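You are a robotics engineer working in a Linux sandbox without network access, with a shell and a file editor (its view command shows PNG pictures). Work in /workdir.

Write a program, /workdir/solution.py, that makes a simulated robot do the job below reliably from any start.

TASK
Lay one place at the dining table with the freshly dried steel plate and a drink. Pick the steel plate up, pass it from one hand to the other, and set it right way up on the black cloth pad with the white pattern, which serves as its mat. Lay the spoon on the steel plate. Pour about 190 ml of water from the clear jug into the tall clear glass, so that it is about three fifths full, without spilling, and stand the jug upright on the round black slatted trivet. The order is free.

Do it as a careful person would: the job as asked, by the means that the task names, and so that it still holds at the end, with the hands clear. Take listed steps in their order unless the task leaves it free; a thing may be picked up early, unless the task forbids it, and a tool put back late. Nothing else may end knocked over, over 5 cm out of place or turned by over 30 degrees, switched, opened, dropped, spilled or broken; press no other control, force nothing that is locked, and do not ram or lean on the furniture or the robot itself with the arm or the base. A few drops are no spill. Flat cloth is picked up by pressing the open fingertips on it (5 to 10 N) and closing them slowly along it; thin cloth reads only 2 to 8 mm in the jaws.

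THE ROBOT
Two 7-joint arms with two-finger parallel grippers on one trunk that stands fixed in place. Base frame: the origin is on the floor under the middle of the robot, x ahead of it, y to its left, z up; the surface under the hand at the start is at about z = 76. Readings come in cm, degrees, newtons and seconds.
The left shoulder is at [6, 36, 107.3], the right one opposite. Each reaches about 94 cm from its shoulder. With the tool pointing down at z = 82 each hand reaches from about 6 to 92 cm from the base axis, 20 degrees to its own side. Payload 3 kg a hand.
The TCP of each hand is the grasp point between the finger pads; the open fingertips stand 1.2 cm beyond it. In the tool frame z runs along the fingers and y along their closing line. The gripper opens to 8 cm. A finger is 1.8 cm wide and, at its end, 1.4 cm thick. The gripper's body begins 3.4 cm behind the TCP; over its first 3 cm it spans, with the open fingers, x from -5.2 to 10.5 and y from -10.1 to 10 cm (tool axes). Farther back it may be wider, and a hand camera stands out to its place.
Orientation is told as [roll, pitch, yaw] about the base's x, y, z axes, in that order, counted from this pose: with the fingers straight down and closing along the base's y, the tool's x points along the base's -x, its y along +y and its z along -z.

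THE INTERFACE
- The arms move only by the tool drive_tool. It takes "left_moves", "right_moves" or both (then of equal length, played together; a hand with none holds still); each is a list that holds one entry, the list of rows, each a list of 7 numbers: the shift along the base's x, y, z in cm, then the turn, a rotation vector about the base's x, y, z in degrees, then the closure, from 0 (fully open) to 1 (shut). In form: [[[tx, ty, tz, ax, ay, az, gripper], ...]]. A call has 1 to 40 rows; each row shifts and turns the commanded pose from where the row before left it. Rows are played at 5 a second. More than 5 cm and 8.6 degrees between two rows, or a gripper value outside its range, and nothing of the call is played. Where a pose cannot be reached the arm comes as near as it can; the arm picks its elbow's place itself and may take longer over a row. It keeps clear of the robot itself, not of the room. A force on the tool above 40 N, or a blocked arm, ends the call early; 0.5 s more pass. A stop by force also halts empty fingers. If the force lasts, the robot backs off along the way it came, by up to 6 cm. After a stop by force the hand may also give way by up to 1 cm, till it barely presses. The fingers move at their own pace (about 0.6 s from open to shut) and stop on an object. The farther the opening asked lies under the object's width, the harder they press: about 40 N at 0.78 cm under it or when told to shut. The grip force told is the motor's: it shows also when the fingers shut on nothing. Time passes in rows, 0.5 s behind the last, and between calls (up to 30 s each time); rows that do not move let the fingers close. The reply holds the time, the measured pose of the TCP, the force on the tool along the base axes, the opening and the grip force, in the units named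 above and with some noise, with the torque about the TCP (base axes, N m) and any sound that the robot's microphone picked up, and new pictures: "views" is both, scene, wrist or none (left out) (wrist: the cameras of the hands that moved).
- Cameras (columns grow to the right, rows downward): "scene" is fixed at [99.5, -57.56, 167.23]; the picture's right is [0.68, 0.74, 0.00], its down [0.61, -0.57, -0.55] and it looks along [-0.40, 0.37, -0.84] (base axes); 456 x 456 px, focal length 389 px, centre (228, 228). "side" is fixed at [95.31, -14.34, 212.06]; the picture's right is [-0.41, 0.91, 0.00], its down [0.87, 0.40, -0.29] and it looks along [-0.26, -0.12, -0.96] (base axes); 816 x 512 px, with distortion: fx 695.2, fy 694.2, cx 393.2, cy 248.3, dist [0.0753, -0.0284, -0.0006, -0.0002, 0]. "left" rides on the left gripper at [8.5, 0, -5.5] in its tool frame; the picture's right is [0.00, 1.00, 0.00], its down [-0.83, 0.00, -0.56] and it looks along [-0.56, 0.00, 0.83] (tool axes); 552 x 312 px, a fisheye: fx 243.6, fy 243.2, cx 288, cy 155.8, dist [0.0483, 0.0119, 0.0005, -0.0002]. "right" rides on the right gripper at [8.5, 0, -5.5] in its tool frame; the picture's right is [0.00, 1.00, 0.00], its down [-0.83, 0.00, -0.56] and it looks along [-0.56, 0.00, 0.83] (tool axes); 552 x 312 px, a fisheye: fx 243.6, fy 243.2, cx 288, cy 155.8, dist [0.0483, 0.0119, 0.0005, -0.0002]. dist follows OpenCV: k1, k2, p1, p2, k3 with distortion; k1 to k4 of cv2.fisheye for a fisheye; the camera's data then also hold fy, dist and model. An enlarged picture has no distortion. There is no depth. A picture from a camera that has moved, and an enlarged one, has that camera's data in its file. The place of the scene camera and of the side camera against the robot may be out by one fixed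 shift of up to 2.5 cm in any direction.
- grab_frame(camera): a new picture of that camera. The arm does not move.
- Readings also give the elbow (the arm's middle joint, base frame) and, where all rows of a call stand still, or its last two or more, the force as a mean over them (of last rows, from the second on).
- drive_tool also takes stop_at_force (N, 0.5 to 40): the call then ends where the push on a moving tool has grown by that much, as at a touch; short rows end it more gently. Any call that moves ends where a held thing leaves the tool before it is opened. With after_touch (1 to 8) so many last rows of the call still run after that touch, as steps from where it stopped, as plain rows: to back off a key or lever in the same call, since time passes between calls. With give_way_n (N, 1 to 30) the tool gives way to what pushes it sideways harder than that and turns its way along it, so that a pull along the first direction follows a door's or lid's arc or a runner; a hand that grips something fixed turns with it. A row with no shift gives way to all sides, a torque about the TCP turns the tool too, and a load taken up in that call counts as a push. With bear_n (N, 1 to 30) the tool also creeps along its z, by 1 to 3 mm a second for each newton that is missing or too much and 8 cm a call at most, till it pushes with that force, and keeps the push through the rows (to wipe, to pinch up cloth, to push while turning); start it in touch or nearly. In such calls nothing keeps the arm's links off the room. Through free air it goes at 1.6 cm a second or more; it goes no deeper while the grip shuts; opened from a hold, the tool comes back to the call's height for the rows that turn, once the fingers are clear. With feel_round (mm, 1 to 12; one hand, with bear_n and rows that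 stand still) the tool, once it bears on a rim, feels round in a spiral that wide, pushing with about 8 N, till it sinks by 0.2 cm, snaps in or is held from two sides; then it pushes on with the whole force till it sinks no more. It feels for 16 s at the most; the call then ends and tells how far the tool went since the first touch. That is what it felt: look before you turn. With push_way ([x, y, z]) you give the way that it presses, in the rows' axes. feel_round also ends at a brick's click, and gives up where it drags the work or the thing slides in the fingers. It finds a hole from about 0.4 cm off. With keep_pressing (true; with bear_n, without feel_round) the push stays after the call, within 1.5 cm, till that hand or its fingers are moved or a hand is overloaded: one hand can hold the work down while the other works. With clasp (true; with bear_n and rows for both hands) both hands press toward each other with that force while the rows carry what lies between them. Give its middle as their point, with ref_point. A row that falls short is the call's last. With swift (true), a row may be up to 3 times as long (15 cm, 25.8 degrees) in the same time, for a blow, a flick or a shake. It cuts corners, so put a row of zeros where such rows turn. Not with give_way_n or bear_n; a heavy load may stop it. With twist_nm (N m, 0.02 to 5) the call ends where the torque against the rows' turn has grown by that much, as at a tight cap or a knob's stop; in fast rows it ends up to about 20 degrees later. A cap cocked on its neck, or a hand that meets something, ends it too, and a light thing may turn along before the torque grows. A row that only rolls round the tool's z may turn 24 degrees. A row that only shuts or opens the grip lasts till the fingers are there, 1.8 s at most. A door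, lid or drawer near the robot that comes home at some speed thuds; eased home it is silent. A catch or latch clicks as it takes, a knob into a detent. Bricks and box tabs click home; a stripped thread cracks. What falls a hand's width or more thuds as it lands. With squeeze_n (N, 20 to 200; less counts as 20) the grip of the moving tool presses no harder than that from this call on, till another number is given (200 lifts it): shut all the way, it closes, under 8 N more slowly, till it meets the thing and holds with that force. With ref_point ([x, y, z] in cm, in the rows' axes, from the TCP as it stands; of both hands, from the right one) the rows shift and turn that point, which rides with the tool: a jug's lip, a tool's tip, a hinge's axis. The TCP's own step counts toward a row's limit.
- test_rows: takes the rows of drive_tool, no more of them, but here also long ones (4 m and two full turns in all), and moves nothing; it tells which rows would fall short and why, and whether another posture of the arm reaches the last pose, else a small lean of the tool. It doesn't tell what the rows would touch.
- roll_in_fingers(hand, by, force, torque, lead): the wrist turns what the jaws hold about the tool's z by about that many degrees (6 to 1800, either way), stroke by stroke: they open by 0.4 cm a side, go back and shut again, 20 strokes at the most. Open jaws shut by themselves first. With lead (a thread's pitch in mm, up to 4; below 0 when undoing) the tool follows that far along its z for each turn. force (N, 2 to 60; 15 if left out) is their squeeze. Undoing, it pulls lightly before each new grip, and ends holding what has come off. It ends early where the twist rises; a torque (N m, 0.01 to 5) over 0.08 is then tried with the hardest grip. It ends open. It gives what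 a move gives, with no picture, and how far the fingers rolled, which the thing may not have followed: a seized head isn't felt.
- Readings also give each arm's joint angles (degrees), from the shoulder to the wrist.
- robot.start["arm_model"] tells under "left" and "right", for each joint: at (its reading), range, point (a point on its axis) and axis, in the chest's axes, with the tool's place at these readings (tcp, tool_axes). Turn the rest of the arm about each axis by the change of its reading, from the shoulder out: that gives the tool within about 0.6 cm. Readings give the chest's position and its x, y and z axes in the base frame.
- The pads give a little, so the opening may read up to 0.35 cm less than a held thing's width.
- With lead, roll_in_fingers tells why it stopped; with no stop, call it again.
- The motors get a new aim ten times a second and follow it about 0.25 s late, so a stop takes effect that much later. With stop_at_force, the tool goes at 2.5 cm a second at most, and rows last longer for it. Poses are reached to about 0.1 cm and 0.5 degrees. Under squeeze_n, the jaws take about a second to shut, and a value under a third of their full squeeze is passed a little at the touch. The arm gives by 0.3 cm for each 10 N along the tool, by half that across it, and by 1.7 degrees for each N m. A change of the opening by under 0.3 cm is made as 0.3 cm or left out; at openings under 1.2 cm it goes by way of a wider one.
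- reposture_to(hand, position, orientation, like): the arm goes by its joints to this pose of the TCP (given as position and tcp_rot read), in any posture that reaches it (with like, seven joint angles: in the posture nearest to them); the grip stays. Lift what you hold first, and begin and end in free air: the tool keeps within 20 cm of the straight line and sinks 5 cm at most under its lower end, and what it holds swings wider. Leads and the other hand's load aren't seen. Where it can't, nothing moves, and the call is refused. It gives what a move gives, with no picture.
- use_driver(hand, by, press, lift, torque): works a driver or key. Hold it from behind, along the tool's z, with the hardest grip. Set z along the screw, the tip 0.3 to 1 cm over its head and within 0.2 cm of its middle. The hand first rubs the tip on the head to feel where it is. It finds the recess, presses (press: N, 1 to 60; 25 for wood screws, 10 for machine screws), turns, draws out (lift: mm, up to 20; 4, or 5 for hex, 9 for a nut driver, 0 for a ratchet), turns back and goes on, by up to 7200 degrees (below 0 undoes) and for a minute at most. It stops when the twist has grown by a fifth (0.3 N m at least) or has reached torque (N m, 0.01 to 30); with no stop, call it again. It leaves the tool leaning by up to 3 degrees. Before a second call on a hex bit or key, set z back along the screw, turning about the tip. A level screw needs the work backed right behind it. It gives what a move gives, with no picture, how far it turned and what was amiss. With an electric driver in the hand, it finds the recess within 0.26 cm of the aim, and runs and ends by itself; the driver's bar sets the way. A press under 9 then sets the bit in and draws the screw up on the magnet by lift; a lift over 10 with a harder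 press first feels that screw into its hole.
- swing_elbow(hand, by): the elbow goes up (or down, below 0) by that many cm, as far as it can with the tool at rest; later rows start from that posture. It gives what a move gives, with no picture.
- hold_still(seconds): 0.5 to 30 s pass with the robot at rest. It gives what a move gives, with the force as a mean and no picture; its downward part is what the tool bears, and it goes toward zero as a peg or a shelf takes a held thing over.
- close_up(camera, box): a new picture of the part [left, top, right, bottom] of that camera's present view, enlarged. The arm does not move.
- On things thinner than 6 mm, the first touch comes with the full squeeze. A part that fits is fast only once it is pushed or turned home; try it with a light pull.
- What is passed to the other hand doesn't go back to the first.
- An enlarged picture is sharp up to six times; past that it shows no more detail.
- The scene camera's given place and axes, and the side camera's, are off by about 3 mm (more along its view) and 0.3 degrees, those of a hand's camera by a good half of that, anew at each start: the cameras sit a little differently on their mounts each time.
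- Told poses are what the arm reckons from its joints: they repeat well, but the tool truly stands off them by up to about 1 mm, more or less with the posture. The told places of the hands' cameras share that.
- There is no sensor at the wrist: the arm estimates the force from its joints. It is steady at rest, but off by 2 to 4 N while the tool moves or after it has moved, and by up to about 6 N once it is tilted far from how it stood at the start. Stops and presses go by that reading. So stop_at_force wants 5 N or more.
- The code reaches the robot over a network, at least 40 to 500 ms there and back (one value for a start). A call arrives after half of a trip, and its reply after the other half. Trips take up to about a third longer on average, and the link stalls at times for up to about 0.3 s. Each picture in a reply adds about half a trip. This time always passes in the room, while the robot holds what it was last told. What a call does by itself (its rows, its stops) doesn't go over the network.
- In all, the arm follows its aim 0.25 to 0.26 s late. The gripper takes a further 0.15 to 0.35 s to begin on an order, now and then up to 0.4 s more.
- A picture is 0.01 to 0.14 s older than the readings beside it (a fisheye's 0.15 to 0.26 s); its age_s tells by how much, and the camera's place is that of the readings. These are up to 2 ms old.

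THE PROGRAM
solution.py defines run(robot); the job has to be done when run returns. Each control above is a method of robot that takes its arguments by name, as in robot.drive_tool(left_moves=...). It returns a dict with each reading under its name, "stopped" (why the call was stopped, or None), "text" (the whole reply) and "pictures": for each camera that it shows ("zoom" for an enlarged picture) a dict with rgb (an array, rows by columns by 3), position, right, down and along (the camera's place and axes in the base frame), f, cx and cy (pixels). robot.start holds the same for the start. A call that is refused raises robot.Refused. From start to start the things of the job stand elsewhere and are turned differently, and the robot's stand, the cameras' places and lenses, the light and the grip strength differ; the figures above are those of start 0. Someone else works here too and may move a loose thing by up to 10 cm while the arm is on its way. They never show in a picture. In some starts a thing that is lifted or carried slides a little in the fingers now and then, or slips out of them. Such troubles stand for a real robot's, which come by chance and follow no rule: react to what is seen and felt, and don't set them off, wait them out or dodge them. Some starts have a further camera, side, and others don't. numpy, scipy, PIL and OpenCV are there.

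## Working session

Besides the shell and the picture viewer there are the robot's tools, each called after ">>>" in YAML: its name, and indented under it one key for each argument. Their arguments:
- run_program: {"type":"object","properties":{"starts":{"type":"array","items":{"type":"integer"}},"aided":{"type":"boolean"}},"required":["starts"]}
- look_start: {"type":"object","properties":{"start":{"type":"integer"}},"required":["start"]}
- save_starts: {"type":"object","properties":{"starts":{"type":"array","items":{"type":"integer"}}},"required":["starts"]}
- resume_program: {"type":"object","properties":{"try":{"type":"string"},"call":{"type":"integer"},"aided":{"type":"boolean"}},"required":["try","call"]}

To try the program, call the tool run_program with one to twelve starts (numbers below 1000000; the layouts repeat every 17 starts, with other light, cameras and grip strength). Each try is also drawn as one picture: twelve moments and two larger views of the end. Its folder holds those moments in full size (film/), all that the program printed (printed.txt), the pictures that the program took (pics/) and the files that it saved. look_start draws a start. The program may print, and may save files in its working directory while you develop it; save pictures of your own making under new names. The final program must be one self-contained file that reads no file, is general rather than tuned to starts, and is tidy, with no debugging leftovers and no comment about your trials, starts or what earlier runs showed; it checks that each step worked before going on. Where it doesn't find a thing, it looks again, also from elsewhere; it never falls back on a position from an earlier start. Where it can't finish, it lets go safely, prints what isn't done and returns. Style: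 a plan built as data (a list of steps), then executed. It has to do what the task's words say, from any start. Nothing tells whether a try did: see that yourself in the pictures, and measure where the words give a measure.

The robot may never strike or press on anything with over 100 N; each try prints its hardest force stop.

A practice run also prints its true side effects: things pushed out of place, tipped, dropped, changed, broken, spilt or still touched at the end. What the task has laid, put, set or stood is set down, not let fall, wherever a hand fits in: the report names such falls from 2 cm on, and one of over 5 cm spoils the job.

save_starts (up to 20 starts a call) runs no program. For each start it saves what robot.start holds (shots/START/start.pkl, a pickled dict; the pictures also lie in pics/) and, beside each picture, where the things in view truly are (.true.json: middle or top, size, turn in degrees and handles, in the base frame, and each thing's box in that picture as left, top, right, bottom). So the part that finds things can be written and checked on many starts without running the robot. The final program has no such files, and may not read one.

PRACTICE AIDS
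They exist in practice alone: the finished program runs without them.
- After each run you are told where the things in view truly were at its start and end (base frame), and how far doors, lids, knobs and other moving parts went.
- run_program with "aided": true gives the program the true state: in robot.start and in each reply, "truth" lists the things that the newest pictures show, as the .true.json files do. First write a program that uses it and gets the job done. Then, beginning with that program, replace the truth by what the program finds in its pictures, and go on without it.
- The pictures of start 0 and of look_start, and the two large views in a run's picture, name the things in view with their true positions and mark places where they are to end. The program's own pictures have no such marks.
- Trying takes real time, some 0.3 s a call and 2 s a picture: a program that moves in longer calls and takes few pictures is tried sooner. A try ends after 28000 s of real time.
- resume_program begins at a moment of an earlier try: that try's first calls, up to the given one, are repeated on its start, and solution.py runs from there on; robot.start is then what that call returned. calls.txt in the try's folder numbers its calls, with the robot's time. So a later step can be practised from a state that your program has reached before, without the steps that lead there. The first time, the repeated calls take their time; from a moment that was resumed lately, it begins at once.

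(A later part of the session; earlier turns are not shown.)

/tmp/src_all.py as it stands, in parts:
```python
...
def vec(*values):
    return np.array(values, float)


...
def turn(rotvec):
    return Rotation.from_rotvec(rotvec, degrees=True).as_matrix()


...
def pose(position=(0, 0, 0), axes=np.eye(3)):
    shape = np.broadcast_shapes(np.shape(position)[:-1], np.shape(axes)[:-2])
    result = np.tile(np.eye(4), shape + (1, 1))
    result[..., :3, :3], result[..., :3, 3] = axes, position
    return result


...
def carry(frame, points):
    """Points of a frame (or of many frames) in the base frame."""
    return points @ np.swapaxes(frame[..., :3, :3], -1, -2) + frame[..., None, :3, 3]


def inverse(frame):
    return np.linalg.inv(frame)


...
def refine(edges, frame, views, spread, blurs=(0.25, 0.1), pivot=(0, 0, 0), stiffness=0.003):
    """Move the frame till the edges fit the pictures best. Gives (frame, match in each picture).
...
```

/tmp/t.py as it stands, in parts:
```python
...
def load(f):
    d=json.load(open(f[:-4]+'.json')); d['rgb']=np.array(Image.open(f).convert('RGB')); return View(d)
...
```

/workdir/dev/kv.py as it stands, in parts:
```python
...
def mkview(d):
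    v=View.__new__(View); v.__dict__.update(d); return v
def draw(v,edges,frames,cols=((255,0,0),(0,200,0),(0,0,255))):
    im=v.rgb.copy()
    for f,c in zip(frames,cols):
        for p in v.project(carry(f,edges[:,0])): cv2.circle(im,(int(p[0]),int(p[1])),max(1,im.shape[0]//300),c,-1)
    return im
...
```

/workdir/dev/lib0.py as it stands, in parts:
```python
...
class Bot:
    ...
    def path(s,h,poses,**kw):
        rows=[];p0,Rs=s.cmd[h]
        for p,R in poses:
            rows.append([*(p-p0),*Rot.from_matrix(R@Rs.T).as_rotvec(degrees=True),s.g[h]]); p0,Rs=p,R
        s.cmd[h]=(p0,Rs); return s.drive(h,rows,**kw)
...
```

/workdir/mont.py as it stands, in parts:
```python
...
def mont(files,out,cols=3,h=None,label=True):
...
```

View /tmp/v/a.png

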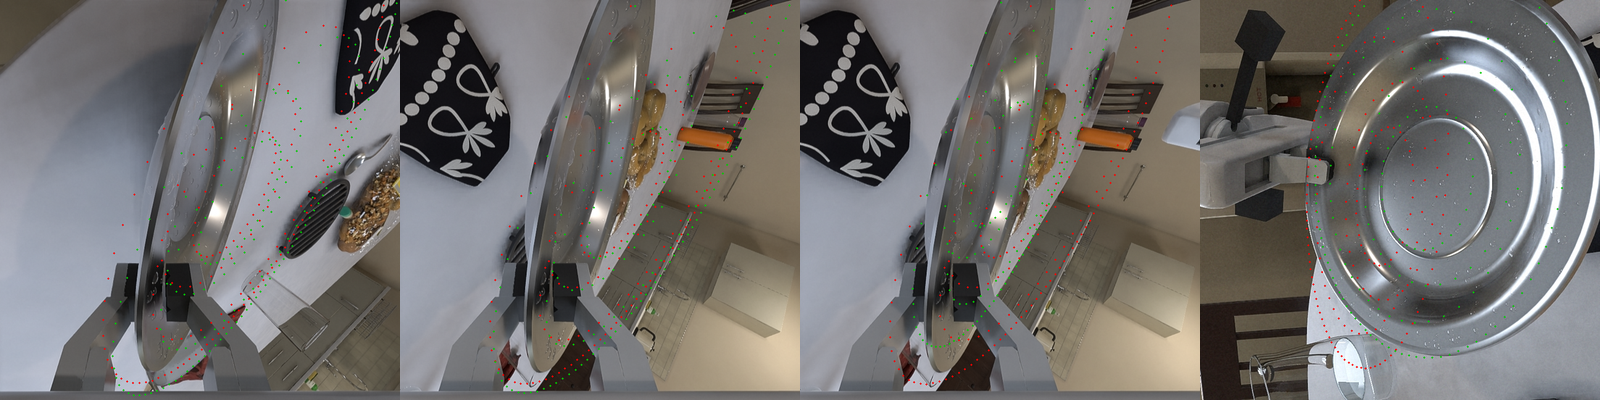

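```bash
cd /workdir && cat > dev/t_droop.py <<'EOF'
import sys; sys.path.insert(0,'/workdir/dev'); from kv import *
import time
np.set_printoptions(suppress=True,precision=2,linewidth=220)
piv=vec(10,0,2.5)
ims=[]
for f in sys.argv[1:]:
    edges,frame,views,r,T=pickle.load(open(f,'rb'))
    if len(edges)!=190 or 'steel plate' not in T or np.abs(frame[2,2]-1)<1e-6: continue
    vs=[mkview(v) for v in views]; o=f[-32:]; res=[]; t=time.time()
    for d in (0,8,16,24,32,40):
        F,m=refine(edges,frame@pose(piv)@pose(axes=turn(-Y*d))@pose(-piv),vs,(0.6,0.6,0.4,2.5,2.5,0),(0.6,0.3,0.12),piv)
        res.append((sum(m),F)); o+=' | %s %.1f'%(np.round(m,2),np.linalg.norm(carry(F,vec(0,0,1.35)[None])[0]-T['steel plate']['centre']))
    print(o,'%.1fs'%(time.time()-t)); F=max(res,key=lambda r:r[0])[1]
    D=inverse(frame)@F; print('     ',carry(D,piv[None])[0]-piv,Rotation.from_matrix(D[:3,:3]).as_rotvec(degrees=True))
    ims+=[draw(v,edges,[frame,F]) for v in vs]
mont(ims[:8],'/tmp/v/a.png',4,400)
EOF
python dev/t_droop.py runs/026_start9/keep/056* runs/026_start9/keep/059* runs/026_start9/keep/067* runs/026_start9/keep/107* runs/026_start[467]/keep/0[4-8]*refine*
```

```text
s/026_start9/keep/056_refine.pkl | [0.14] 4.0 | [0.36] 0.3 | [0.36] 0.3 | [0.36] 0.3 | [0.23] 3.3 | [0.22] 3.3 1.3s
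      [-0.73 -0.27  0.16] [  0.55 -19.75   0.12]
s/026_start9/keep/059_refine.pkl | [0.11] 4.4 | [0.18] 2.2 | [0.3] 0.4 | [0.3] 0.4 | [0.23] 2.8 | [0.29] 3.7 1.2s
      [-0.8  -0.2   0.11] [  0.97 -21.78   0.21]
s/026_start9/keep/067_refine.pkl | [0.16 0.17] 2.2 | [0.27 0.4 ] 0.4 | [0.27 0.4 ] 0.4 | [0.27 0.41] 0.4 | [0.18 0.3 ] 1.3 | [0.28 0.18] 3.7 2.5s
      [-0.88 -0.32  0.  ] [  0.45 -21.82   0.1 ]
s/026_start9/keep/107_refine.pkl | [0.15 0.12] 2.0 | [0.28 0.33] 0.3 | [0.28 0.33] 0.3 | [0.28 0.33] 0.3 | [0.19 0.19] 1.1 | [0.27 0.17] 3.9 2.4s
      [-0.87  0.02 -0.07] [  0.58 -21.7    0.12]
s/026_start4/keep/056_refine.pkl | [0.25] 0.2 | [0.25] 0.2 | [0.11] 1.5 | [0.1] 3.4 | [0.15] 4.6 | [0.17] 5.3 1.2s
      [-0.01  0.42  0.07] [ 0.2  -4.65  0.01]
s/026_start4/keep/059_refine.pkl | [0.27] 0.1 | [0.27] 0.1 | [0.15] 1.7 | [0.22] 5.1 | [0.22] 5.2 | [0.15] 6.0 1.2s
      [-0.03  0.05 -0.09] [-0.25  0.16 -0.  ]
s/026_start4/keep/067_refine.pkl | [0.27 0.39] 0.3 | [0.27 0.39] 0.3 | [0.27 0.4 ] 0.3 | [0.09 0.11] 3.0 | [0.12 0.06] 4.2 | [0.16 0.05] 6.3 2.4s
      [-0.06  0.08 -0.01] [ 0.22 -0.81  0.03]
s/026_start4/keep/082_refine.pkl | [0.37 0.24] 0.2 | [0.35 0.24] 0.3 | [0.31 0.27] 0.7 | [0.17 0.14] 2.5 | [0.15 0.12] 3.1 | [0.11 0.08] 4.9 2.5s
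      [-0.17  0.05 -0.09] [ 0.58  0.49 -0.  ]
s/026_start6/keep/056_refine.pkl | [0.26] 0.1 | [0.28] 0.3 | [0.28] 0.3 | [0.12] 3.9 | [0.18] 5.1 | [0.2] 5.6 1.3s
      [ 0.11 -0.33  0.32] [ 0.19 -5.35  0.03]
s/026_start6/keep/059_refine.pkl | [0.27] 0.1 | [0.27] 0.1 | [0.14] 1.4 | [0.15] 5.1 | [0.19] 5.8 | [0.19] 5.8 1.3s
      [-0.07 -0.03 -0.04] [ 0.44 -0.17 -0.  ]
s/026_start6/keep/067_refine.pkl | [0.24 0.37] 0.2 | [0.24 0.37] 0.2 | [0.24 0.37] 0.2 | [0.1  0.09] 3.8 | [0.18 0.04] 5.7 | [0.16 0.03] 6.2 2.8s
      [ 0.02 -0.3   0.06] [-0.88 -0.8  -0.12]
s/026_start6/keep/082_refine.pkl | [0.47 0.25] 0.2 | [0.47 0.26] 0.1 | [0.47 0.25] 0.1 | [0.15 0.14] 2.8 | [0.1  0.12] 2.9 | [0.04 0.04] 5.7 2.5s
      [-0.06 -0.18 -0.07] [0.51 0.12 0.07]
s/026_start7/keep/056_refine.pkl | [0.3] 0.3 | [0.31] 0.2 | [0.31] 0.2 | [0.12] 3.6 | [0.16] 5.2 | [0.19] 5.9 1.2s
      [-0.1  -0.32 -0.13] [ 0.66 -5.77  0.05]
s/026_start7/keep/059_refine.pkl | [0.28] 0.3 | [0.28] 0.2 | [0.14] 1.5 | [0.17] 5.3 | [0.21] 5.9 | [0.19] 6.2 1.2s
      [-0.05 -0.05  0.03] [-0.   -0.07  0.  ]
s/026_start7/keep/067_refine.pkl | [0.24 0.38] 0.2 | [0.24 0.38] 0.2 | [0.24 0.38] 0.2 | [0.09 0.06] 4.0 | [0.19 0.02] 5.7 | [0.18 0.04] 6.3 2.4s
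      [ 0.29 -0.04  0.25] [ 0.01 -0.67  0.  ]
s/026_start7/keep/082_refine.pkl | [0.47 0.26] 0.2 | [0.48 0.25] 0.3 | [0.48 0.25] 0.3 | [0.17 0.13] 2.1 | [0.11 0.12] 2.7 | [0.04 0.04] 5.7 2.4s
      [-0.01 -0.14 -0.3 ] [0.97 0.46 0.  ]
```

```bash
cd /workdir && cat > dev/t_droop.py <<'EOF'
import sys; sys.path.insert(0,'/workdir/dev'); from kv import *
import time
np.set_printoptions(suppress=True,precision=2,linewidth=220)
piv=vec(9.5,0,1.2)
for f in sys.argv[1:]:
    edges,frame,views,r,T=pickle.load(open(f,'rb'))
    if len(edges)!=190 or 'steel plate' not in T or np.abs(frame[2,2]-1)<1e-6: continue
    vs=[mkview(v) for v in views]; o=f[-26:-11]; res=[]; t=time.time()
    for d in (-20,-10,0,10,20,30):
        F,m=refine(edges,frame@pose(piv)@pose(axes=turn(-Y*d))@pose(-piv),vs,(0.5,0.6,0.25,1.0,2.5,0),(0.6,0.3,0.12),piv)
        res.append((sum(m),F)); o+=' | %.2f %.1f'%(np.mean(m),np.linalg.norm(carry(F,vec(0,0,1.35)[None])[0]-T['steel plate']['centre']))
    F=max(res,key=lambda r:r[0])[1]
    D=inverse(frame)@F; print(o,len(vs),carry(D,piv[None])[0]-piv,Rotation.from_matrix(D[:3,:3]).as_rotvec(degrees=True))
EOF
python dev/t_droop.py runs/026_start9/keep/0[5-8]* runs/026_start{4,6,7,8,10}/keep/0[4-9]*refine* runs/025*/keep/0[4-9]*refine*; grep -h "in hand plate" runs/02[56]*/log.txt | awk '{print $7}' | tr '\n' ' '
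```

```text
start9/keep/056 | 0.13 6.2 | 0.14 6.1 | 0.13 3.9 | 0.35 0.3 | 0.36 0.3 | 0.18 1.3 1 [-0.27 -0.25  0.05] [  0.48 -19.69   0.09]
start9/keep/059 | 0.07 6.5 | 0.09 6.2 | 0.11 4.3 | 0.16 2.1 | 0.30 0.4 | 0.20 1.3 1 [-0.28 -0.19  0.02] [  0.93 -21.76   0.16]
start9/keep/067 | 0.08 6.2 | 0.08 6.2 | 0.33 0.4 | 0.33 0.4 | 0.34 0.4 | 0.34 0.4 2 [-0.35 -0.3  -0.09] [  0.37 -21.89   0.1 ]
start9/keep/079 | 0.06 6.9 | 0.10 6.2 | 0.11 4.2 | 0.16 2.0 | 0.29 0.3 | 0.20 1.3 1 [-0.28 -0.2  -0.  ] [  0.92 -21.81   0.16]
start9/keep/087 | 0.08 6.2 | 0.08 6.1 | 0.33 0.3 | 0.33 0.4 | 0.33 0.3 | 0.34 0.3 2 [-0.33 -0.27 -0.1 ] [  0.39 -21.95   0.1 ]
start4/keep/056 | 0.08 4.2 | 0.10 2.3 | 0.25 0.2 | 0.25 0.2 | 0.08 2.2 | 0.11 4.1 1 [0.1  0.42 0.04] [ 0.2  -4.67  0.02]
start4/keep/059 | 0.06 2.6 | 0.27 0.2 | 0.27 0.2 | 0.27 0.2 | 0.11 3.6 | 0.12 4.6 1 [-0.04  0.   -0.05] [-0.26  0.04 -0.  ]
start4/keep/067 | 0.10 2.3 | 0.33 0.3 | 0.33 0.3 | 0.33 0.3 | 0.33 0.3 | 0.07 4.7 2 [-0.04  0.07 -0.  ] [ 0.19 -0.85  0.03]
start4/keep/082 | 0.17 2.3 | 0.30 0.1 | 0.31 0.2 | 0.30 0.4 | 0.24 1.2 | 0.15 2.7 2 [-0.19  0.07 -0.07] [ 0.54  0.45 -0.  ]
start6/keep/056 | 0.08 3.8 | 0.10 2.2 | 0.26 0.1 | 0.27 0.2 | 0.10 1.5 | 0.12 4.5 1 [ 0.22 -0.19  0.19] [ 0.12 -5.15  0.01]
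start6/keep/059 | 0.08 2.2 | 0.26 0.1 | 0.27 0.1 | 0.27 0.1 | 0.10 3.7 | 0.11 5.1 1 [-0.03 -0.05 -0.02] [ 0.33 -0.25  0.03]
start6/keep/067 | 0.09 2.6 | 0.30 0.2 | 0.30 0.2 | 0.31 0.2 | 0.31 0.2 | 0.07 4.9 2 [ 0.04 -0.32  0.06] [-0.86 -0.82 -0.15]
start6/keep/082 | 0.36 0.3 | 0.36 0.2 | 0.36 0.2 | 0.36 0.1 | 0.36 0.1 | 0.12 2.8 2 [-0.06 -0.17 -0.06] [0.47 0.1  0.08]
start7/keep/056 | 0.14 3.9 | 0.16 2.2 | 0.30 0.2 | 0.31 0.2 | 0.11 1.7 | 0.13 4.8 1 [ 0.06 -0.31 -0.14] [ 0.62 -5.84  0.05]
start7/keep/059 | 0.09 2.1 | 0.28 0.3 | 0.28 0.3 | 0.28 0.3 | 0.10 3.8 | 0.14 5.1 1 [-0.01 -0.09  0.07] [-0.05 -0.22 -0.  ]
start7/keep/067 | 0.10 2.7 | 0.31 0.2 | 0.31 0.2 | 0.31 0.2 | 0.31 0.2 | 0.08 5.0 2 [ 0.3  -0.04  0.25] [ 0.03 -0.66  0.  ]
start7/keep/082 | 0.36 0.2 | 0.36 0.2 | 0.37 0.2 | 0.36 0.3 | 0.36 0.2 | 0.12 3.0 2 [-0.01 -0.11 -0.29] [0.9  0.47 0.  ]
start8/keep/056 | 0.11 4.3 | 0.13 2.7 | 0.25 0.7 | 0.26 0.5 | 0.11 1.5 | 0.12 4.3 1 [ 0.28 -0.41  0.33] [ 0.42 -5.31  0.04]
start8/keep/059 | 0.07 2.7 | 0.26 0.5 | 0.26 0.5 | 0.26 0.5 | 0.12 3.4 | 0.14 4.9 1 [ 0.15 -0.47  0.05] [ 0.63 -0.23  0.  ]
start8/keep/067 | 0.09 2.8 | 0.27 0.3 | 0.27 0.3 | 0.28 0.2 | 0.10 3.1 | 0.08 4.6 2 [-0.32 -0.26 -0.29] [-0.95 -0.81 -0.08]
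start8/keep/082 | 0.31 0.2 | 0.32 0.2 | 0.33 0.2 | 0.32 0.4 | 0.33 0.4 | 0.15 2.4 2 [ 0.04 -0.2   0.04] [0.63 0.01 0.  ]
tart10/keep/056 | 0.13 2.8 | 0.25 0.4 | 0.27 0.7 | 0.28 0.7 | 0.09 3.8 | 0.14 5.2 1 [ 0.45 -0.43  0.34] [0.08 0.83 0.01]
tart10/keep/059 | 0.12 2.7 | 0.27 0.6 | 0.27 0.6 | 0.26 0.5 | 0.10 3.3 | 0.15 5.0 1 [-0.06  0.06 -0.04] [ 0.21 -0.11  0.  ]
tart10/keep/067 | 0.13 2.4 | 0.27 0.5 | 0.27 0.5 | 0.27 0.4 | 0.14 1.3 | 0.09 5.4 2 [-0.8  -0.27 -0.52] [-0.43 -0.38 -0.  ]
tart10/keep/082 | 0.35 0.7 | 0.35 0.6 | 0.35 0.6 | 0.35 0.6 | 0.35 0.6 | 0.13 2.9 2 [-0.49 -0.88 -0.13] [ 0.21 -0.34  0.04]
start1/keep/056 | 0.12 3.7 | 0.13 2.2 | 0.28 0.3 | 0.27 0.2 | 0.11 1.7 | 0.11 4.4 1 [ 0.06 -0.01 -0.07] [-0.17 -4.52 -0.  ]
start1/keep/059 | 0.10 2.2 | 0.28 0.2 | 0.29 0.3 | 0.29 0.4 | 0.11 3.9 | 0.13 4.7 1 [-0.02 -0.02  0.11] [ 0.21 -0.11  0.02]
start1/keep/067 | 0.17 2.7 | 0.30 0.4 | 0.30 0.4 | 0.30 0.3 | 0.31 0.4 | 0.07 4.7 2 [-0.09 -0.12  0.18] [ 0.11 -0.92  0.02]
start1/keep/082 | 0.36 0.7 | 0.37 0.6 | 0.37 0.4 | 0.37 0.4 | 0.37 0.4 | 0.15 2.7 2 [-0.31  0.25 -0.12] [ 1.   -0.18  0.  ]
start2/keep/056 | 0.13 3.9 | 0.15 2.3 | 0.24 0.5 | 0.26 0.6 | 0.10 2.8 | 0.11 3.9 1 [0.32 0.02 0.59] [ 0.03 -5.17  0.  ]
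start2/keep/059 | 0.09 2.4 | 0.27 0.3 | 0.28 0.4 | 0.26 0.5 | 0.12 3.2 | 0.13 5.0 1 [ 0.11 -0.25  0.17] [ 0.69 -0.59 -0.  ]
start2/keep/067 | 0.11 2.5 | 0.28 0.3 | 0.28 0.3 | 0.28 0.2 | 0.28 0.2 | 0.07 4.4 2 [-0.17 -0.08 -0.17] [-0.24  0.14 -0.  ]
start2/keep/082 | 0.34 0.2 | 0.35 0.2 | 0.35 0.4 | 0.35 0.4 | 0.35 0.4 | 0.19 2.1 2 [ 0.04 -0.41 -0.16] [ 0.15 -0.42 -0.  ]
start3/keep/056 | 0.12 3.7 | 0.13 1.7 | 0.24 0.1 | 0.26 0.3 | 0.12 1.9 | 0.10 5.0 1 [ 0.29 -0.51  0.  ] [ 0.24 -5.77  0.02]
start3/keep/059 | 0.07 2.2 | 0.23 0.4 | 0.25 0.1 | 0.25 0.2 | 0.08 3.8 | 0.12 5.4 1 [-0.03 -0.31  0.07] [ 0.35  0.49 -0.  ]
start3/keep/067 | 0.09 2.2 | 0.27 0.3 | 0.27 0.4 | 0.27 0.4 | 0.27 0.4 | 0.07 5.5 2 [ 0.02 -0.05 -0.01] [-0.49 -1.35 -0.09]
start3/keep/082 | 0.16 2.5 | 0.30 0.3 | 0.30 0.3 | 0.29 0.4 | 0.14 2.9 | 0.14 3.1 2 [-0.37 -0.06 -0.11] [0.52 0.1  0.  ]
start5/keep/056 | 0.10 3.5 | 0.13 2.2 | 0.25 0.5 | 0.25 0.6 | 0.10 3.2 | 0.10 4.1 1 [0.24 0.11 0.37] [-0.53 -2.55 -0.05]
start5/keep/059 | 0.04 3.9 | 0.10 2.1 | 0.21 0.4 | 0.20 0.4 | 0.09 2.9 | 0.10 4.6 1 [0.05 0.26 0.02] [ 0.27 -3.15  0.  ]
start5/keep/067 | 0.09 2.7 | 0.25 0.4 | 0.26 0.2 | 0.26 0.2 | 0.09 2.3 | 0.08 3.2 2 [-0.39  0.13 -0.32] [-0.23 -0.84 -0.02]
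start5/keep/082 | 0.22 2.2 | 0.37 0.1 | 0.37 0.1 | 0.37 0.1 | 0.37 0.1 | 0.15 2.9 2 [-0.11 -0.01 -0.03] [-0.04  0.05 -0.01]
0.32 0.32 0.32 0.21 0.29 0.29 0.29 0.22 0.31 0.28 0.28 0.22 0.4 0.38 0.38 0.22 0.5 0.5 0.5 0.22 0.29 0.29 0.29 0.2 0.28 0.28 0.28 0.22 0.32 0.32 0.32 0.22 0.41 0.41 0.41 0.2 0.64 0.59 0.59 0.59 0.59 0.59 0.59 0.59 0.59 0.59 0.59 
```

```bash
cd /workdir && for r in runs/02[56]*; do echo "# $r"; grep -E -B1 "in hand jug" $r/log.txt | cut -c1-150;  grep -E "held (jug|spoon)" $r/log.txt | cut -c1-150; grep -E "measure jug" $r/log.txt | tail -1;  done; grep -i -h "hardest" runs/02[56]*/printed.txt | head
```

```text
# runs/025_start1
[114]   held spoon right err(tool) [ 0.4 -0.   2.9] w 0.7 tilt 0/1 yaw -90/-90.0
[115]   held spoon right err(tool) [ 0.4 -0.  15.1] w 0.7 tilt 0/1 yaw -90/-90.0
[116]   held spoon right err(tool) [ 0.4 -0.1 -0. ] w 0.7 tilt 0/1 yaw -90/-90.0
[122]   held spoon right err(tool) [-15.5 -23.7   1.1] w 0.7 tilt 0/8 yaw -90/0.0
[123]   held spoon right err(tool) [ -1.3   0.  -13.4] w 0.7 tilt 8/8 yaw -0/0.0
[124]   held spoon right err(tool) [-0.   0.  -2.6] w 0.7 tilt 8/8 yaw -0/0.0
[175]   held jug right err(tool) [-0.3  0.6 -0.4] w 6.37 tilt 3/2 yaw -132/-133.0
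[177]   held jug right err(tool) [-0.4 19.  -0.3] w 6.4 tilt 4/4 yaw -132/-132.0
[178]   held jug right err(tool) [-0.2  0.4 -0.5] w 6.65 tilt 5/4 yaw -132/-132.0
[342]  measure jug 0.25 [79.2 -1.1 76. ] yaw -9 err [ 2.8 39.4] yaw 122.9 true z 105.6 tilt 4
# runs/025_start2
[198]   refine [0.46] shift [0.2 0.3 0.2] turn [-0.   1.  -0.5]
[198]  in hand jug True w 6.66 err [-0.  -0.1 -0. ] tilt 43.1/43 yaw -111/-110.0
[114]   held spoon right err(tool) [0.4 0.  3. ] w 0.64 tilt 0/1 yaw -90/-89.0
[115]   held spoon right err(tool) [ 0.5  0.1 15.1] w 0.64 tilt 0/1 yaw -90/-89.0
[116]   held spoon right err(tool) [0.5 0.  0.1] w 0.64 tilt 0/1 yaw -90/-89.0
[122]   held spoon right err(tool) [-15.5 -24.1   1.3] w 0.64 tilt 0/9 yaw -90/0.0
[123]   held spoon right err(tool) [ -1.1   0.1 -13.4] w 0.64 tilt 7/10 yaw -0/-1.0
[124]   held spoon right err(tool) [ 0.2 -0.1 -2.6] w 0.64 tilt 7/10 yaw -0/-1.0
[175]   held jug right err(tool) [-0.2  3.  -0.4] w 6.43 tilt 3/3 yaw 177/176.0
[176]   held jug right err(tool) [-0.6 15.3 -0.3] w 6.62 tilt 5/3 yaw 177/176.0
[177]   held jug right err(tool) [-0.2  0.3 -0.4] w 6.62 tilt 5/3 yaw 177/176.0
[183]   held jug right err(tool) [2.6 0.1 1.2] w 6.62 tilt 5/4 yaw 177/-174.0
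[184]   held jug right err(tool) [2.7 0.4 0.6] w 6.66 tilt 6/3 yaw -174/-165.0
[186]   held jug right err(tool) [ 2.7  0.5 -0.4] w 6.66 tilt 4/2 yaw -156/-147.0
[188]   held jug right err(tool) [ 2.3  0.4 -1.2] w 6.66 tilt 3/1 yaw -137/-128.0
[190]   held jug right err(tool) [ 1.7  0.2 -1.8] w 6.66 tilt 2/0 yaw -119/-110.0
[191]   held jug right err(tool) [-0.2  0.9 -0.4] w 6.66 tilt 1/2 yaw -110/-110.0
[192]   held jug right err(tool) [-0.3  0.2 -0.3] w 6.66 tilt 0/1 yaw -110/-110.0
[196]   held jug right err(tool) [-5.5 -9.7  0.2] w 6.66 tilt 0/43 yaw -110/-110.0
[197]   held jug right err(tool) [-0.4  0.2 -0.3] w 6.66 tilt 44/43 yaw -110/-110.0
[201]   held jug right err(tool) [ 0.5 -0.3  0.3] w 6.66 tilt 43/46 yaw -111/-109.0
[217]   held jug right err(tool) [-0.1  0.3  0.1] w 6.66 tilt 54/56 yaw -110/-109.0
[265]   held jug right err(tool) [ 3.3 -2.6 -0.2] w 6.66 tilt 80/44 yaw -111/-109.0
[266]   held jug right err(tool) [ 0.1  0.1 -0. ] w 6.66 tilt 44/44 yaw -111/-109.0
[268]   held jug right err(tool) [-3.4 11.   0.3] w 6.66 tilt 44/1 yaw -110/-110.0
[269]   held jug right err(tool) [0.1 0.  0.1] w 6.66 tilt 0/1 yaw -110/-110.0
[277]   held jug right err(tool) [ 1.7 -0.2  3.1] w 6.66 tilt 0/1 yaw -110/-116.0
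[278]   held jug right err(tool) [1.3 0.2 3.2] w 6.66 tilt 1/1 yaw -117/-123.0
[279]   held jug right err(tool) [0.8 0.1 3.4] w 6.66 tilt 1/1 yaw -124/-131.0
[281]   held jug right err(tool) [0.  0.2 3.5] w 6.66 tilt 1/1 yaw -138/-144.0
[282]   held jug right err(tool) [0.2 0.4 0.2] w 6.66 tilt 1/1 yaw -145/-144.0
[283]   held jug right err(tool) [ -0.5 -13.    0. ] w 6.66 tilt 0/1 yaw -145/-144.0
[284]   held jug right err(tool) [ 0.1  0.1 -0. ] w 6.66 tilt 0/1 yaw -145/-144.0
[285]   held jug right err(tool) [ 0.1 -2.6 -0.1] w 6.66 tilt 0/1 yaw -145/-144.0
[286]   held jug right err(tool) [ 0.1  0.1 -0.1] w 6.66 tilt 0/1 yaw -145/-144.0
[300]  measure jug 0.59 [ 79.  -10.8  77.8] yaw -142 err [-0.1  0.1] yaw 2.2 true z 88.3 tilt 0
# runs/025_start3
[198]   refine [0.45] shift [-0.4  0.2  0.4] turn [-0.2  2.1 -1.3]
[198]  in hand jug True w 6.67 err [ 0.2 -0.  -0.1] tilt 41.9/42 yaw -132/-136.0
[114]   held spoon right err(tool) [ 0.3 -0.   3. ] w 0.68 tilt 0/1 yaw -90/-91.0
[115]   held spoon right err(tool) [ 0.3 -0.1 15.1] w 0.68 tilt 0/1 yaw -90/-91.0
[116]   held spoon right err(tool) [ 0.3 -0.   0. ] w 0.68 tilt 0/1 yaw -90/-91.0
[122]   held spoon right err(tool) [-16.1 -24.1   1.4] w 0.68 tilt 0/11 yaw -90/29.0
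[123]   held spoon right err(tool) [ -1.2   0.1 -13.2] w 0.62 tilt 7/11 yaw 30/30.0
[124]   held spoon right err(tool) [ 0.2  0.  -2.6] w 0.62 tilt 7/9 yaw 30/29.0
[175]   held jug right err(tool) [-0.2 -2.8 -0. ] w 6.63 tilt 2/3 yaw 151/146.0
[176]   held jug right err(tool) [ -0.3 -15.3   0.1] w 6.63 tilt 5/3 yaw 151/146.0
[177]   held jug right err(tool) [-0.1 -0.3 -0.1] w 6.63 tilt 5/3 yaw 151/146.0
[183]   held jug right err(tool) [-3.1 -0.  -0.6] w 6.63 tilt 5/4 yaw 151/156.0
[184]   held jug right err(tool) [-3.1 -0.3 -1.1] w 6.67 tilt 5/4 yaw 161/166.0
[185]   held jug right err(tool) [-2.9 -0.2 -1.6] w 6.67 tilt 5/3 yaw 171/176.0
[186]   held jug right err(tool) [-2.8 -0.3 -2.1] w 6.67 tilt 4/3 yaw -179/-174.0
[188]   held jug right err(tool) [-2.1 -0.4 -2.8] w 6.67 tilt 3/2 yaw -160/-154.0
[190]   held jug right err(tool) [-1.4 -0.4 -3.3] w 6.67 tilt 2/1 yaw -140/-135.0
[191]   held jug right err(tool) [ 0.  -0.6 -0.2] w 6.67 tilt 1/2 yaw -130/-135.0
[196]   held jug right err(tool) [-5.3  9.7  0.9] w 6.67 tilt 0/43 yaw -130/-136.0
[197]   held jug right err(tool) [-0.2 -0.3  0. ] w 6.67 tilt 44/42 yaw -130/-136.0
[201]   held jug right err(tool) [-0.2  0.5 -0.3] w 6.67 tilt 42/47 yaw -132/-135.0
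[202]   held jug right err(tool) [-0.2  0.  -0.2] w 6.67 tilt 46/47 yaw -130/-135.0
[245]   held jug right err(tool) [-0.7 -0.4 -0.2] w 6.67 tilt 71/74 yaw -130/-140.0
[246]   held jug right err(tool) [-0.2  0.  -0.2] w 6.67 tilt 73/74 yaw -129/-140.0
[265]   held jug right err(tool) [ 3.1  2.8 -0.7] w 6.67 tilt 79/44 yaw -129/-134.0
[266]   held jug right err(tool) [-0.2  0.  -0.2] w 6.67 tilt 44/45 yaw -130/-134.0
[268]   held jug right err(tool) [ -3.6 -10.8   0.4] w 6.67 tilt 44/1 yaw -130/-133.0
[269]   held jug right err(tool) [-0.2 -0.  -0.1] w 6.67 tilt 1/1 yaw -130/-133.0
[277]   held jug right err(tool) [4.5 0.4 0.6] w 6.67 tilt 0/2 yaw -130/-135.0
[281]   held jug right err(tool) [4.6 0.1 0.1] w 6.67 tilt 1/2 yaw -138/-143.0
[282]   held jug right err(tool) [-0.2 -0.5 -0.2] w 6.67 tilt 1/1 yaw -140/-143.0
[283]   held jug right err(tool) [-0.5 13.2 -0.1] w 6.67 tilt 0/1 yaw -140/-143.0
[284]   held jug right err(tool) [-0.1 -0.  -0.2] w 6.67 tilt 0/1 yaw -140/-143.0
[285]   held jug right err(tool) [-0.3  2.8 -0.2] w 6.67 tilt 0/1 yaw -140/-143.0
[286]   held jug right err(tool) [-0.2 -0.  -0.2] w 6.67 tilt 0/1 yaw -140/-143.0
[300]  measure jug 0.55 [ 68.7 -11.1  77.8] yaw -144 err [-0.2 -0.1] yaw -1.0 true z 88.3 tilt 0
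# runs/025_start5
[197]   refine [0.4] shift [-0.1  0.3  0.4] turn [-0.7  1.7 -1.3]
[197]  in hand jug True w 6.64 err [ 0.1 -0.1  0.1] tilt 42.3/43 yaw -142/-148.0
[114]   held spoon right err(tool) [0.3 0.1 2.9] w 0.68 tilt 0/1 yaw -90/-90.0
[115]   held spoon right err(tool) [ 0.3  0.1 15.1] w 0.68 tilt 0/1 yaw -90/-90.0
[116]   held spoon right err(tool) [ 0.3  0.1 -0. ] w 0.68 tilt 0/1 yaw -90/-90.0
[122]   held spoon right err(tool) [-15.2 -23.4   1. ] w 0.68 tilt 0/8 yaw -90/0.0
[123]   held spoon right err(tool) [ -1.4  -0.  -13.5] w 0.68 tilt 7/8 yaw -0/0.0
[124]   held spoon right err(tool) [-0.   0.  -2.5] w 0.68 tilt 7/8 yaw -0/0.0
[175]   held jug right err(tool) [-0.1 -3.   0.3] w 6.32 tilt 4/3 yaw 153/147.0
[176]   held jug right err(tool) [ -0.3 -15.2   0.3] w 6.64 tilt 5/3 yaw 153/147.0
[177]   held jug right err(tool) [-0.1 -0.3  0.2] w 6.64 tilt 5/3 yaw 153/147.0
[183]   held jug right err(tool) [-2.3 -0.  -1.8] w 6.64 tilt 5/4 yaw 153/157.0
[185]   held jug right err(tool) [-1.8 -0.3 -2.5] w 6.64 tilt 5/3 yaw 172/176.0
[186]   held jug right err(tool) [-1.3 -0.3 -2.7] w 6.64 tilt 4/3 yaw -178/-174.0
[188]   held jug right err(tool) [-0.7 -0.3 -2.9] w 6.64 tilt 3/1 yaw -159/-155.0
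[190]   held jug right err(tool) [-0.1 -0.7  0.3] w 6.64 tilt 1/1 yaw -140/-146.0
[195]   held jug right err(tool) [-5.3  9.7  1.3] w 6.64 tilt 0/43 yaw -140/-148.0
[196]   held jug right err(tool) [-0.1 -0.3  0.3] w 6.64 tilt 44/43 yaw -140/-148.0
[200]   held jug right err(tool) [ 0.3  0.6 -0.5] w 6.64 tilt 42/47 yaw -142/-146.0
[201]   held jug right err(tool) [-0.   0.1 -0.1] w 6.64 tilt 46/47 yaw -140/-146.0
[264]   held jug right err(tool) [ 3.2  2.7 -0.6] w 6.64 tilt 80/44 yaw -140/-146.0
[265]   held jug right err(tool) [ 0.1  0.1 -0.1] w 6.64 tilt 43/44 yaw -140/-146.0
[267]   held jug right err(tool) [ -3.2 -11.    0.6] w 6.64 tilt 44/0 yaw -140/-145.0
[268]   held jug right err(tool) [-0.1  0.1 -0.1] w 6.64 tilt 1/0 yaw -140/-145.0
[276]   held jug right err(tool) [4.7 0.6 1.4] w 6.64 tilt 1/1 yaw -140/-152.0
[278]   held jug right err(tool) [4.9 0.1 0.3] w 6.64 tilt 1/1 yaw -154/-166.0
[279]   held jug right err(tool) [ 4.8  0.1 -0.4] w 6.64 tilt 1/1 yaw -161/-173.0
[281]   held jug right err(tool) [-0.  -0.4 -0.1] w 6.64 tilt 1/0 yaw -176/179.0
[282]   held jug right err(tool) [-0.3 13.2 -0.1] w 6.64 tilt 0/0 yaw -176/179.0
[283]   held jug right err(tool) [ 0.1  0.1 -0.1] w 6.64 tilt 0/0 yaw -176/179.0
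[284]   held jug right err(tool) [-0.1  2.8 -0.1] w 6.64 tilt 0/0 yaw -176/179.0
[285]   held jug right err(tool) [ 0.   0.  -0.1] w 6.64 tilt 0/0 yaw -176/179.0
[299]  measure jug 0.65 [ 90.8 -21.1  77.8] yaw 179 err [0.  0.2] yaw 0.1 true z 88.3 tilt 0
# runs/026_start10
[178]   refine [0.46] shift [-0.2  0.2  0.3] turn [-0.4  1.5 -0.9]
[178]  in hand jug True w 6.65 err [ 0.2 -0.1 -0.1] tilt 42.4/43 yaw -121/-127.0
[114]   held spoon right err(tool) [ 0.5 -0.  -0. ] w 0.7 tilt 0/0 yaw -90/-91.0
[157]   held jug right err(tool) [-0.2 -0.4 -0.1] w 6.65 tilt 5/3 yaw -178/179.0
[286]  measure jug 0.64 [ 91.4 -19.2  77.8] yaw 170 err [ 0.3 -0.2] yaw -0.7 true z 88.3 tilt 0
# runs/026_start4
[184]   refine [0.47] shift [-0.3  0.3  0.2] turn [-0.2  1.6 -1.2]
[184]  in hand jug True w 6.64 err [ 0.4 -0.3 -0.2] tilt 42.2/42 yaw -122/-128.0
[114]   held spoon right err(tool) [ 0.1 -0.  -0. ] w 0.7 tilt 0/1 yaw -90/-90.0
[157]   held jug right err(tool) [-0.2 -0.4 -0.2] w 6.64 tilt 3/2 yaw 133/127.0
[287]  measure jug 0.63 [75.3 -7.3 77.8] yaw -159 err [-0.2  0.2] yaw -1.7 true z 88.3 tilt 0
# runs/026_start6
[195]   refine [0.45] shift [-0.2  0.1  0.2] turn [-0.7  1.5 -1.1]
[195]  in hand jug True w 6.67 err [ 0.  -0.1 -0.2] tilt 42.6/43 yaw -151/-157.0
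[114]   held spoon right err(tool) [ 0.7 -0.  -2.9] w 0.0 tilt 0/0 yaw -90/-90.0
[134]   held spoon right err(tool) [ 0.3 -0.  -0. ] w 0.71 tilt 0/1 yaw -90/-90.0
[177]   held jug right err(tool) [-0.1 -0.3  0.1] w 6.67 tilt 5/4 yaw -167/-172.0
[301]  measure jug 0.66 [ 89.9 -25.2  77.8] yaw -179 err [0.2 0. ] yaw -1.1 true z 88.3 tilt 0
# runs/026_start7
[217]   refine [0.46] shift [-0.1  0.2  0.2] turn [ 0.   1.  -0.5]
[217]  in hand jug True w 6.66 err [-0.2  0.1 -0.1] tilt 43.1/43 yaw -120/-120.0
[114]   held spoon right err(tool) [ 0.6  0.1 -3. ] w 0.0 tilt 0/0 yaw -90/-90.0
[134]   held spoon right err(tool) [ 0.1 -0.  -0. ] w 0.7 tilt 0/1 yaw -90/-90.0
[196]   held jug right err(tool) [-0.2  0.3 -0.3] w 6.66 tilt 5/4 yaw -177/-178.0
[319]  measure jug 0.54 [ 73.8 -15.9  77.8] yaw -147 err [-0.1 -0.1] yaw -1.6 true z 88.3 tilt 0
# runs/026_start8
[195]   refine [0.47] shift [0.1 0.1 0.2] turn [0.2 0.7 0. ]
[195]  in hand jug True w 6.66 err [-0.2  0.  -0.1] tilt 43.1/43 yaw -150/-148.0
[114]   held spoon right err(tool) [ 0.4 -0.   0. ] w 0.68 tilt 0/1 yaw -90/-89.0
[176]   held jug right err(tool) [-0.2  0.4 -0.2] w 6.56 tilt 5/3 yaw -131/-132.0
[302]  measure jug 0.63 [ 83.  -18.1  77.8] yaw -162 err [0.1 0. ] yaw 0.5 true z 88.3 tilt 0
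# runs/026_start9
[24]  measure jug 0.61 [ 77.9 -49.9  76. ] yaw -92 err [-0.1  0.3] yaw -1.5 true z 86.5 tilt 0
```

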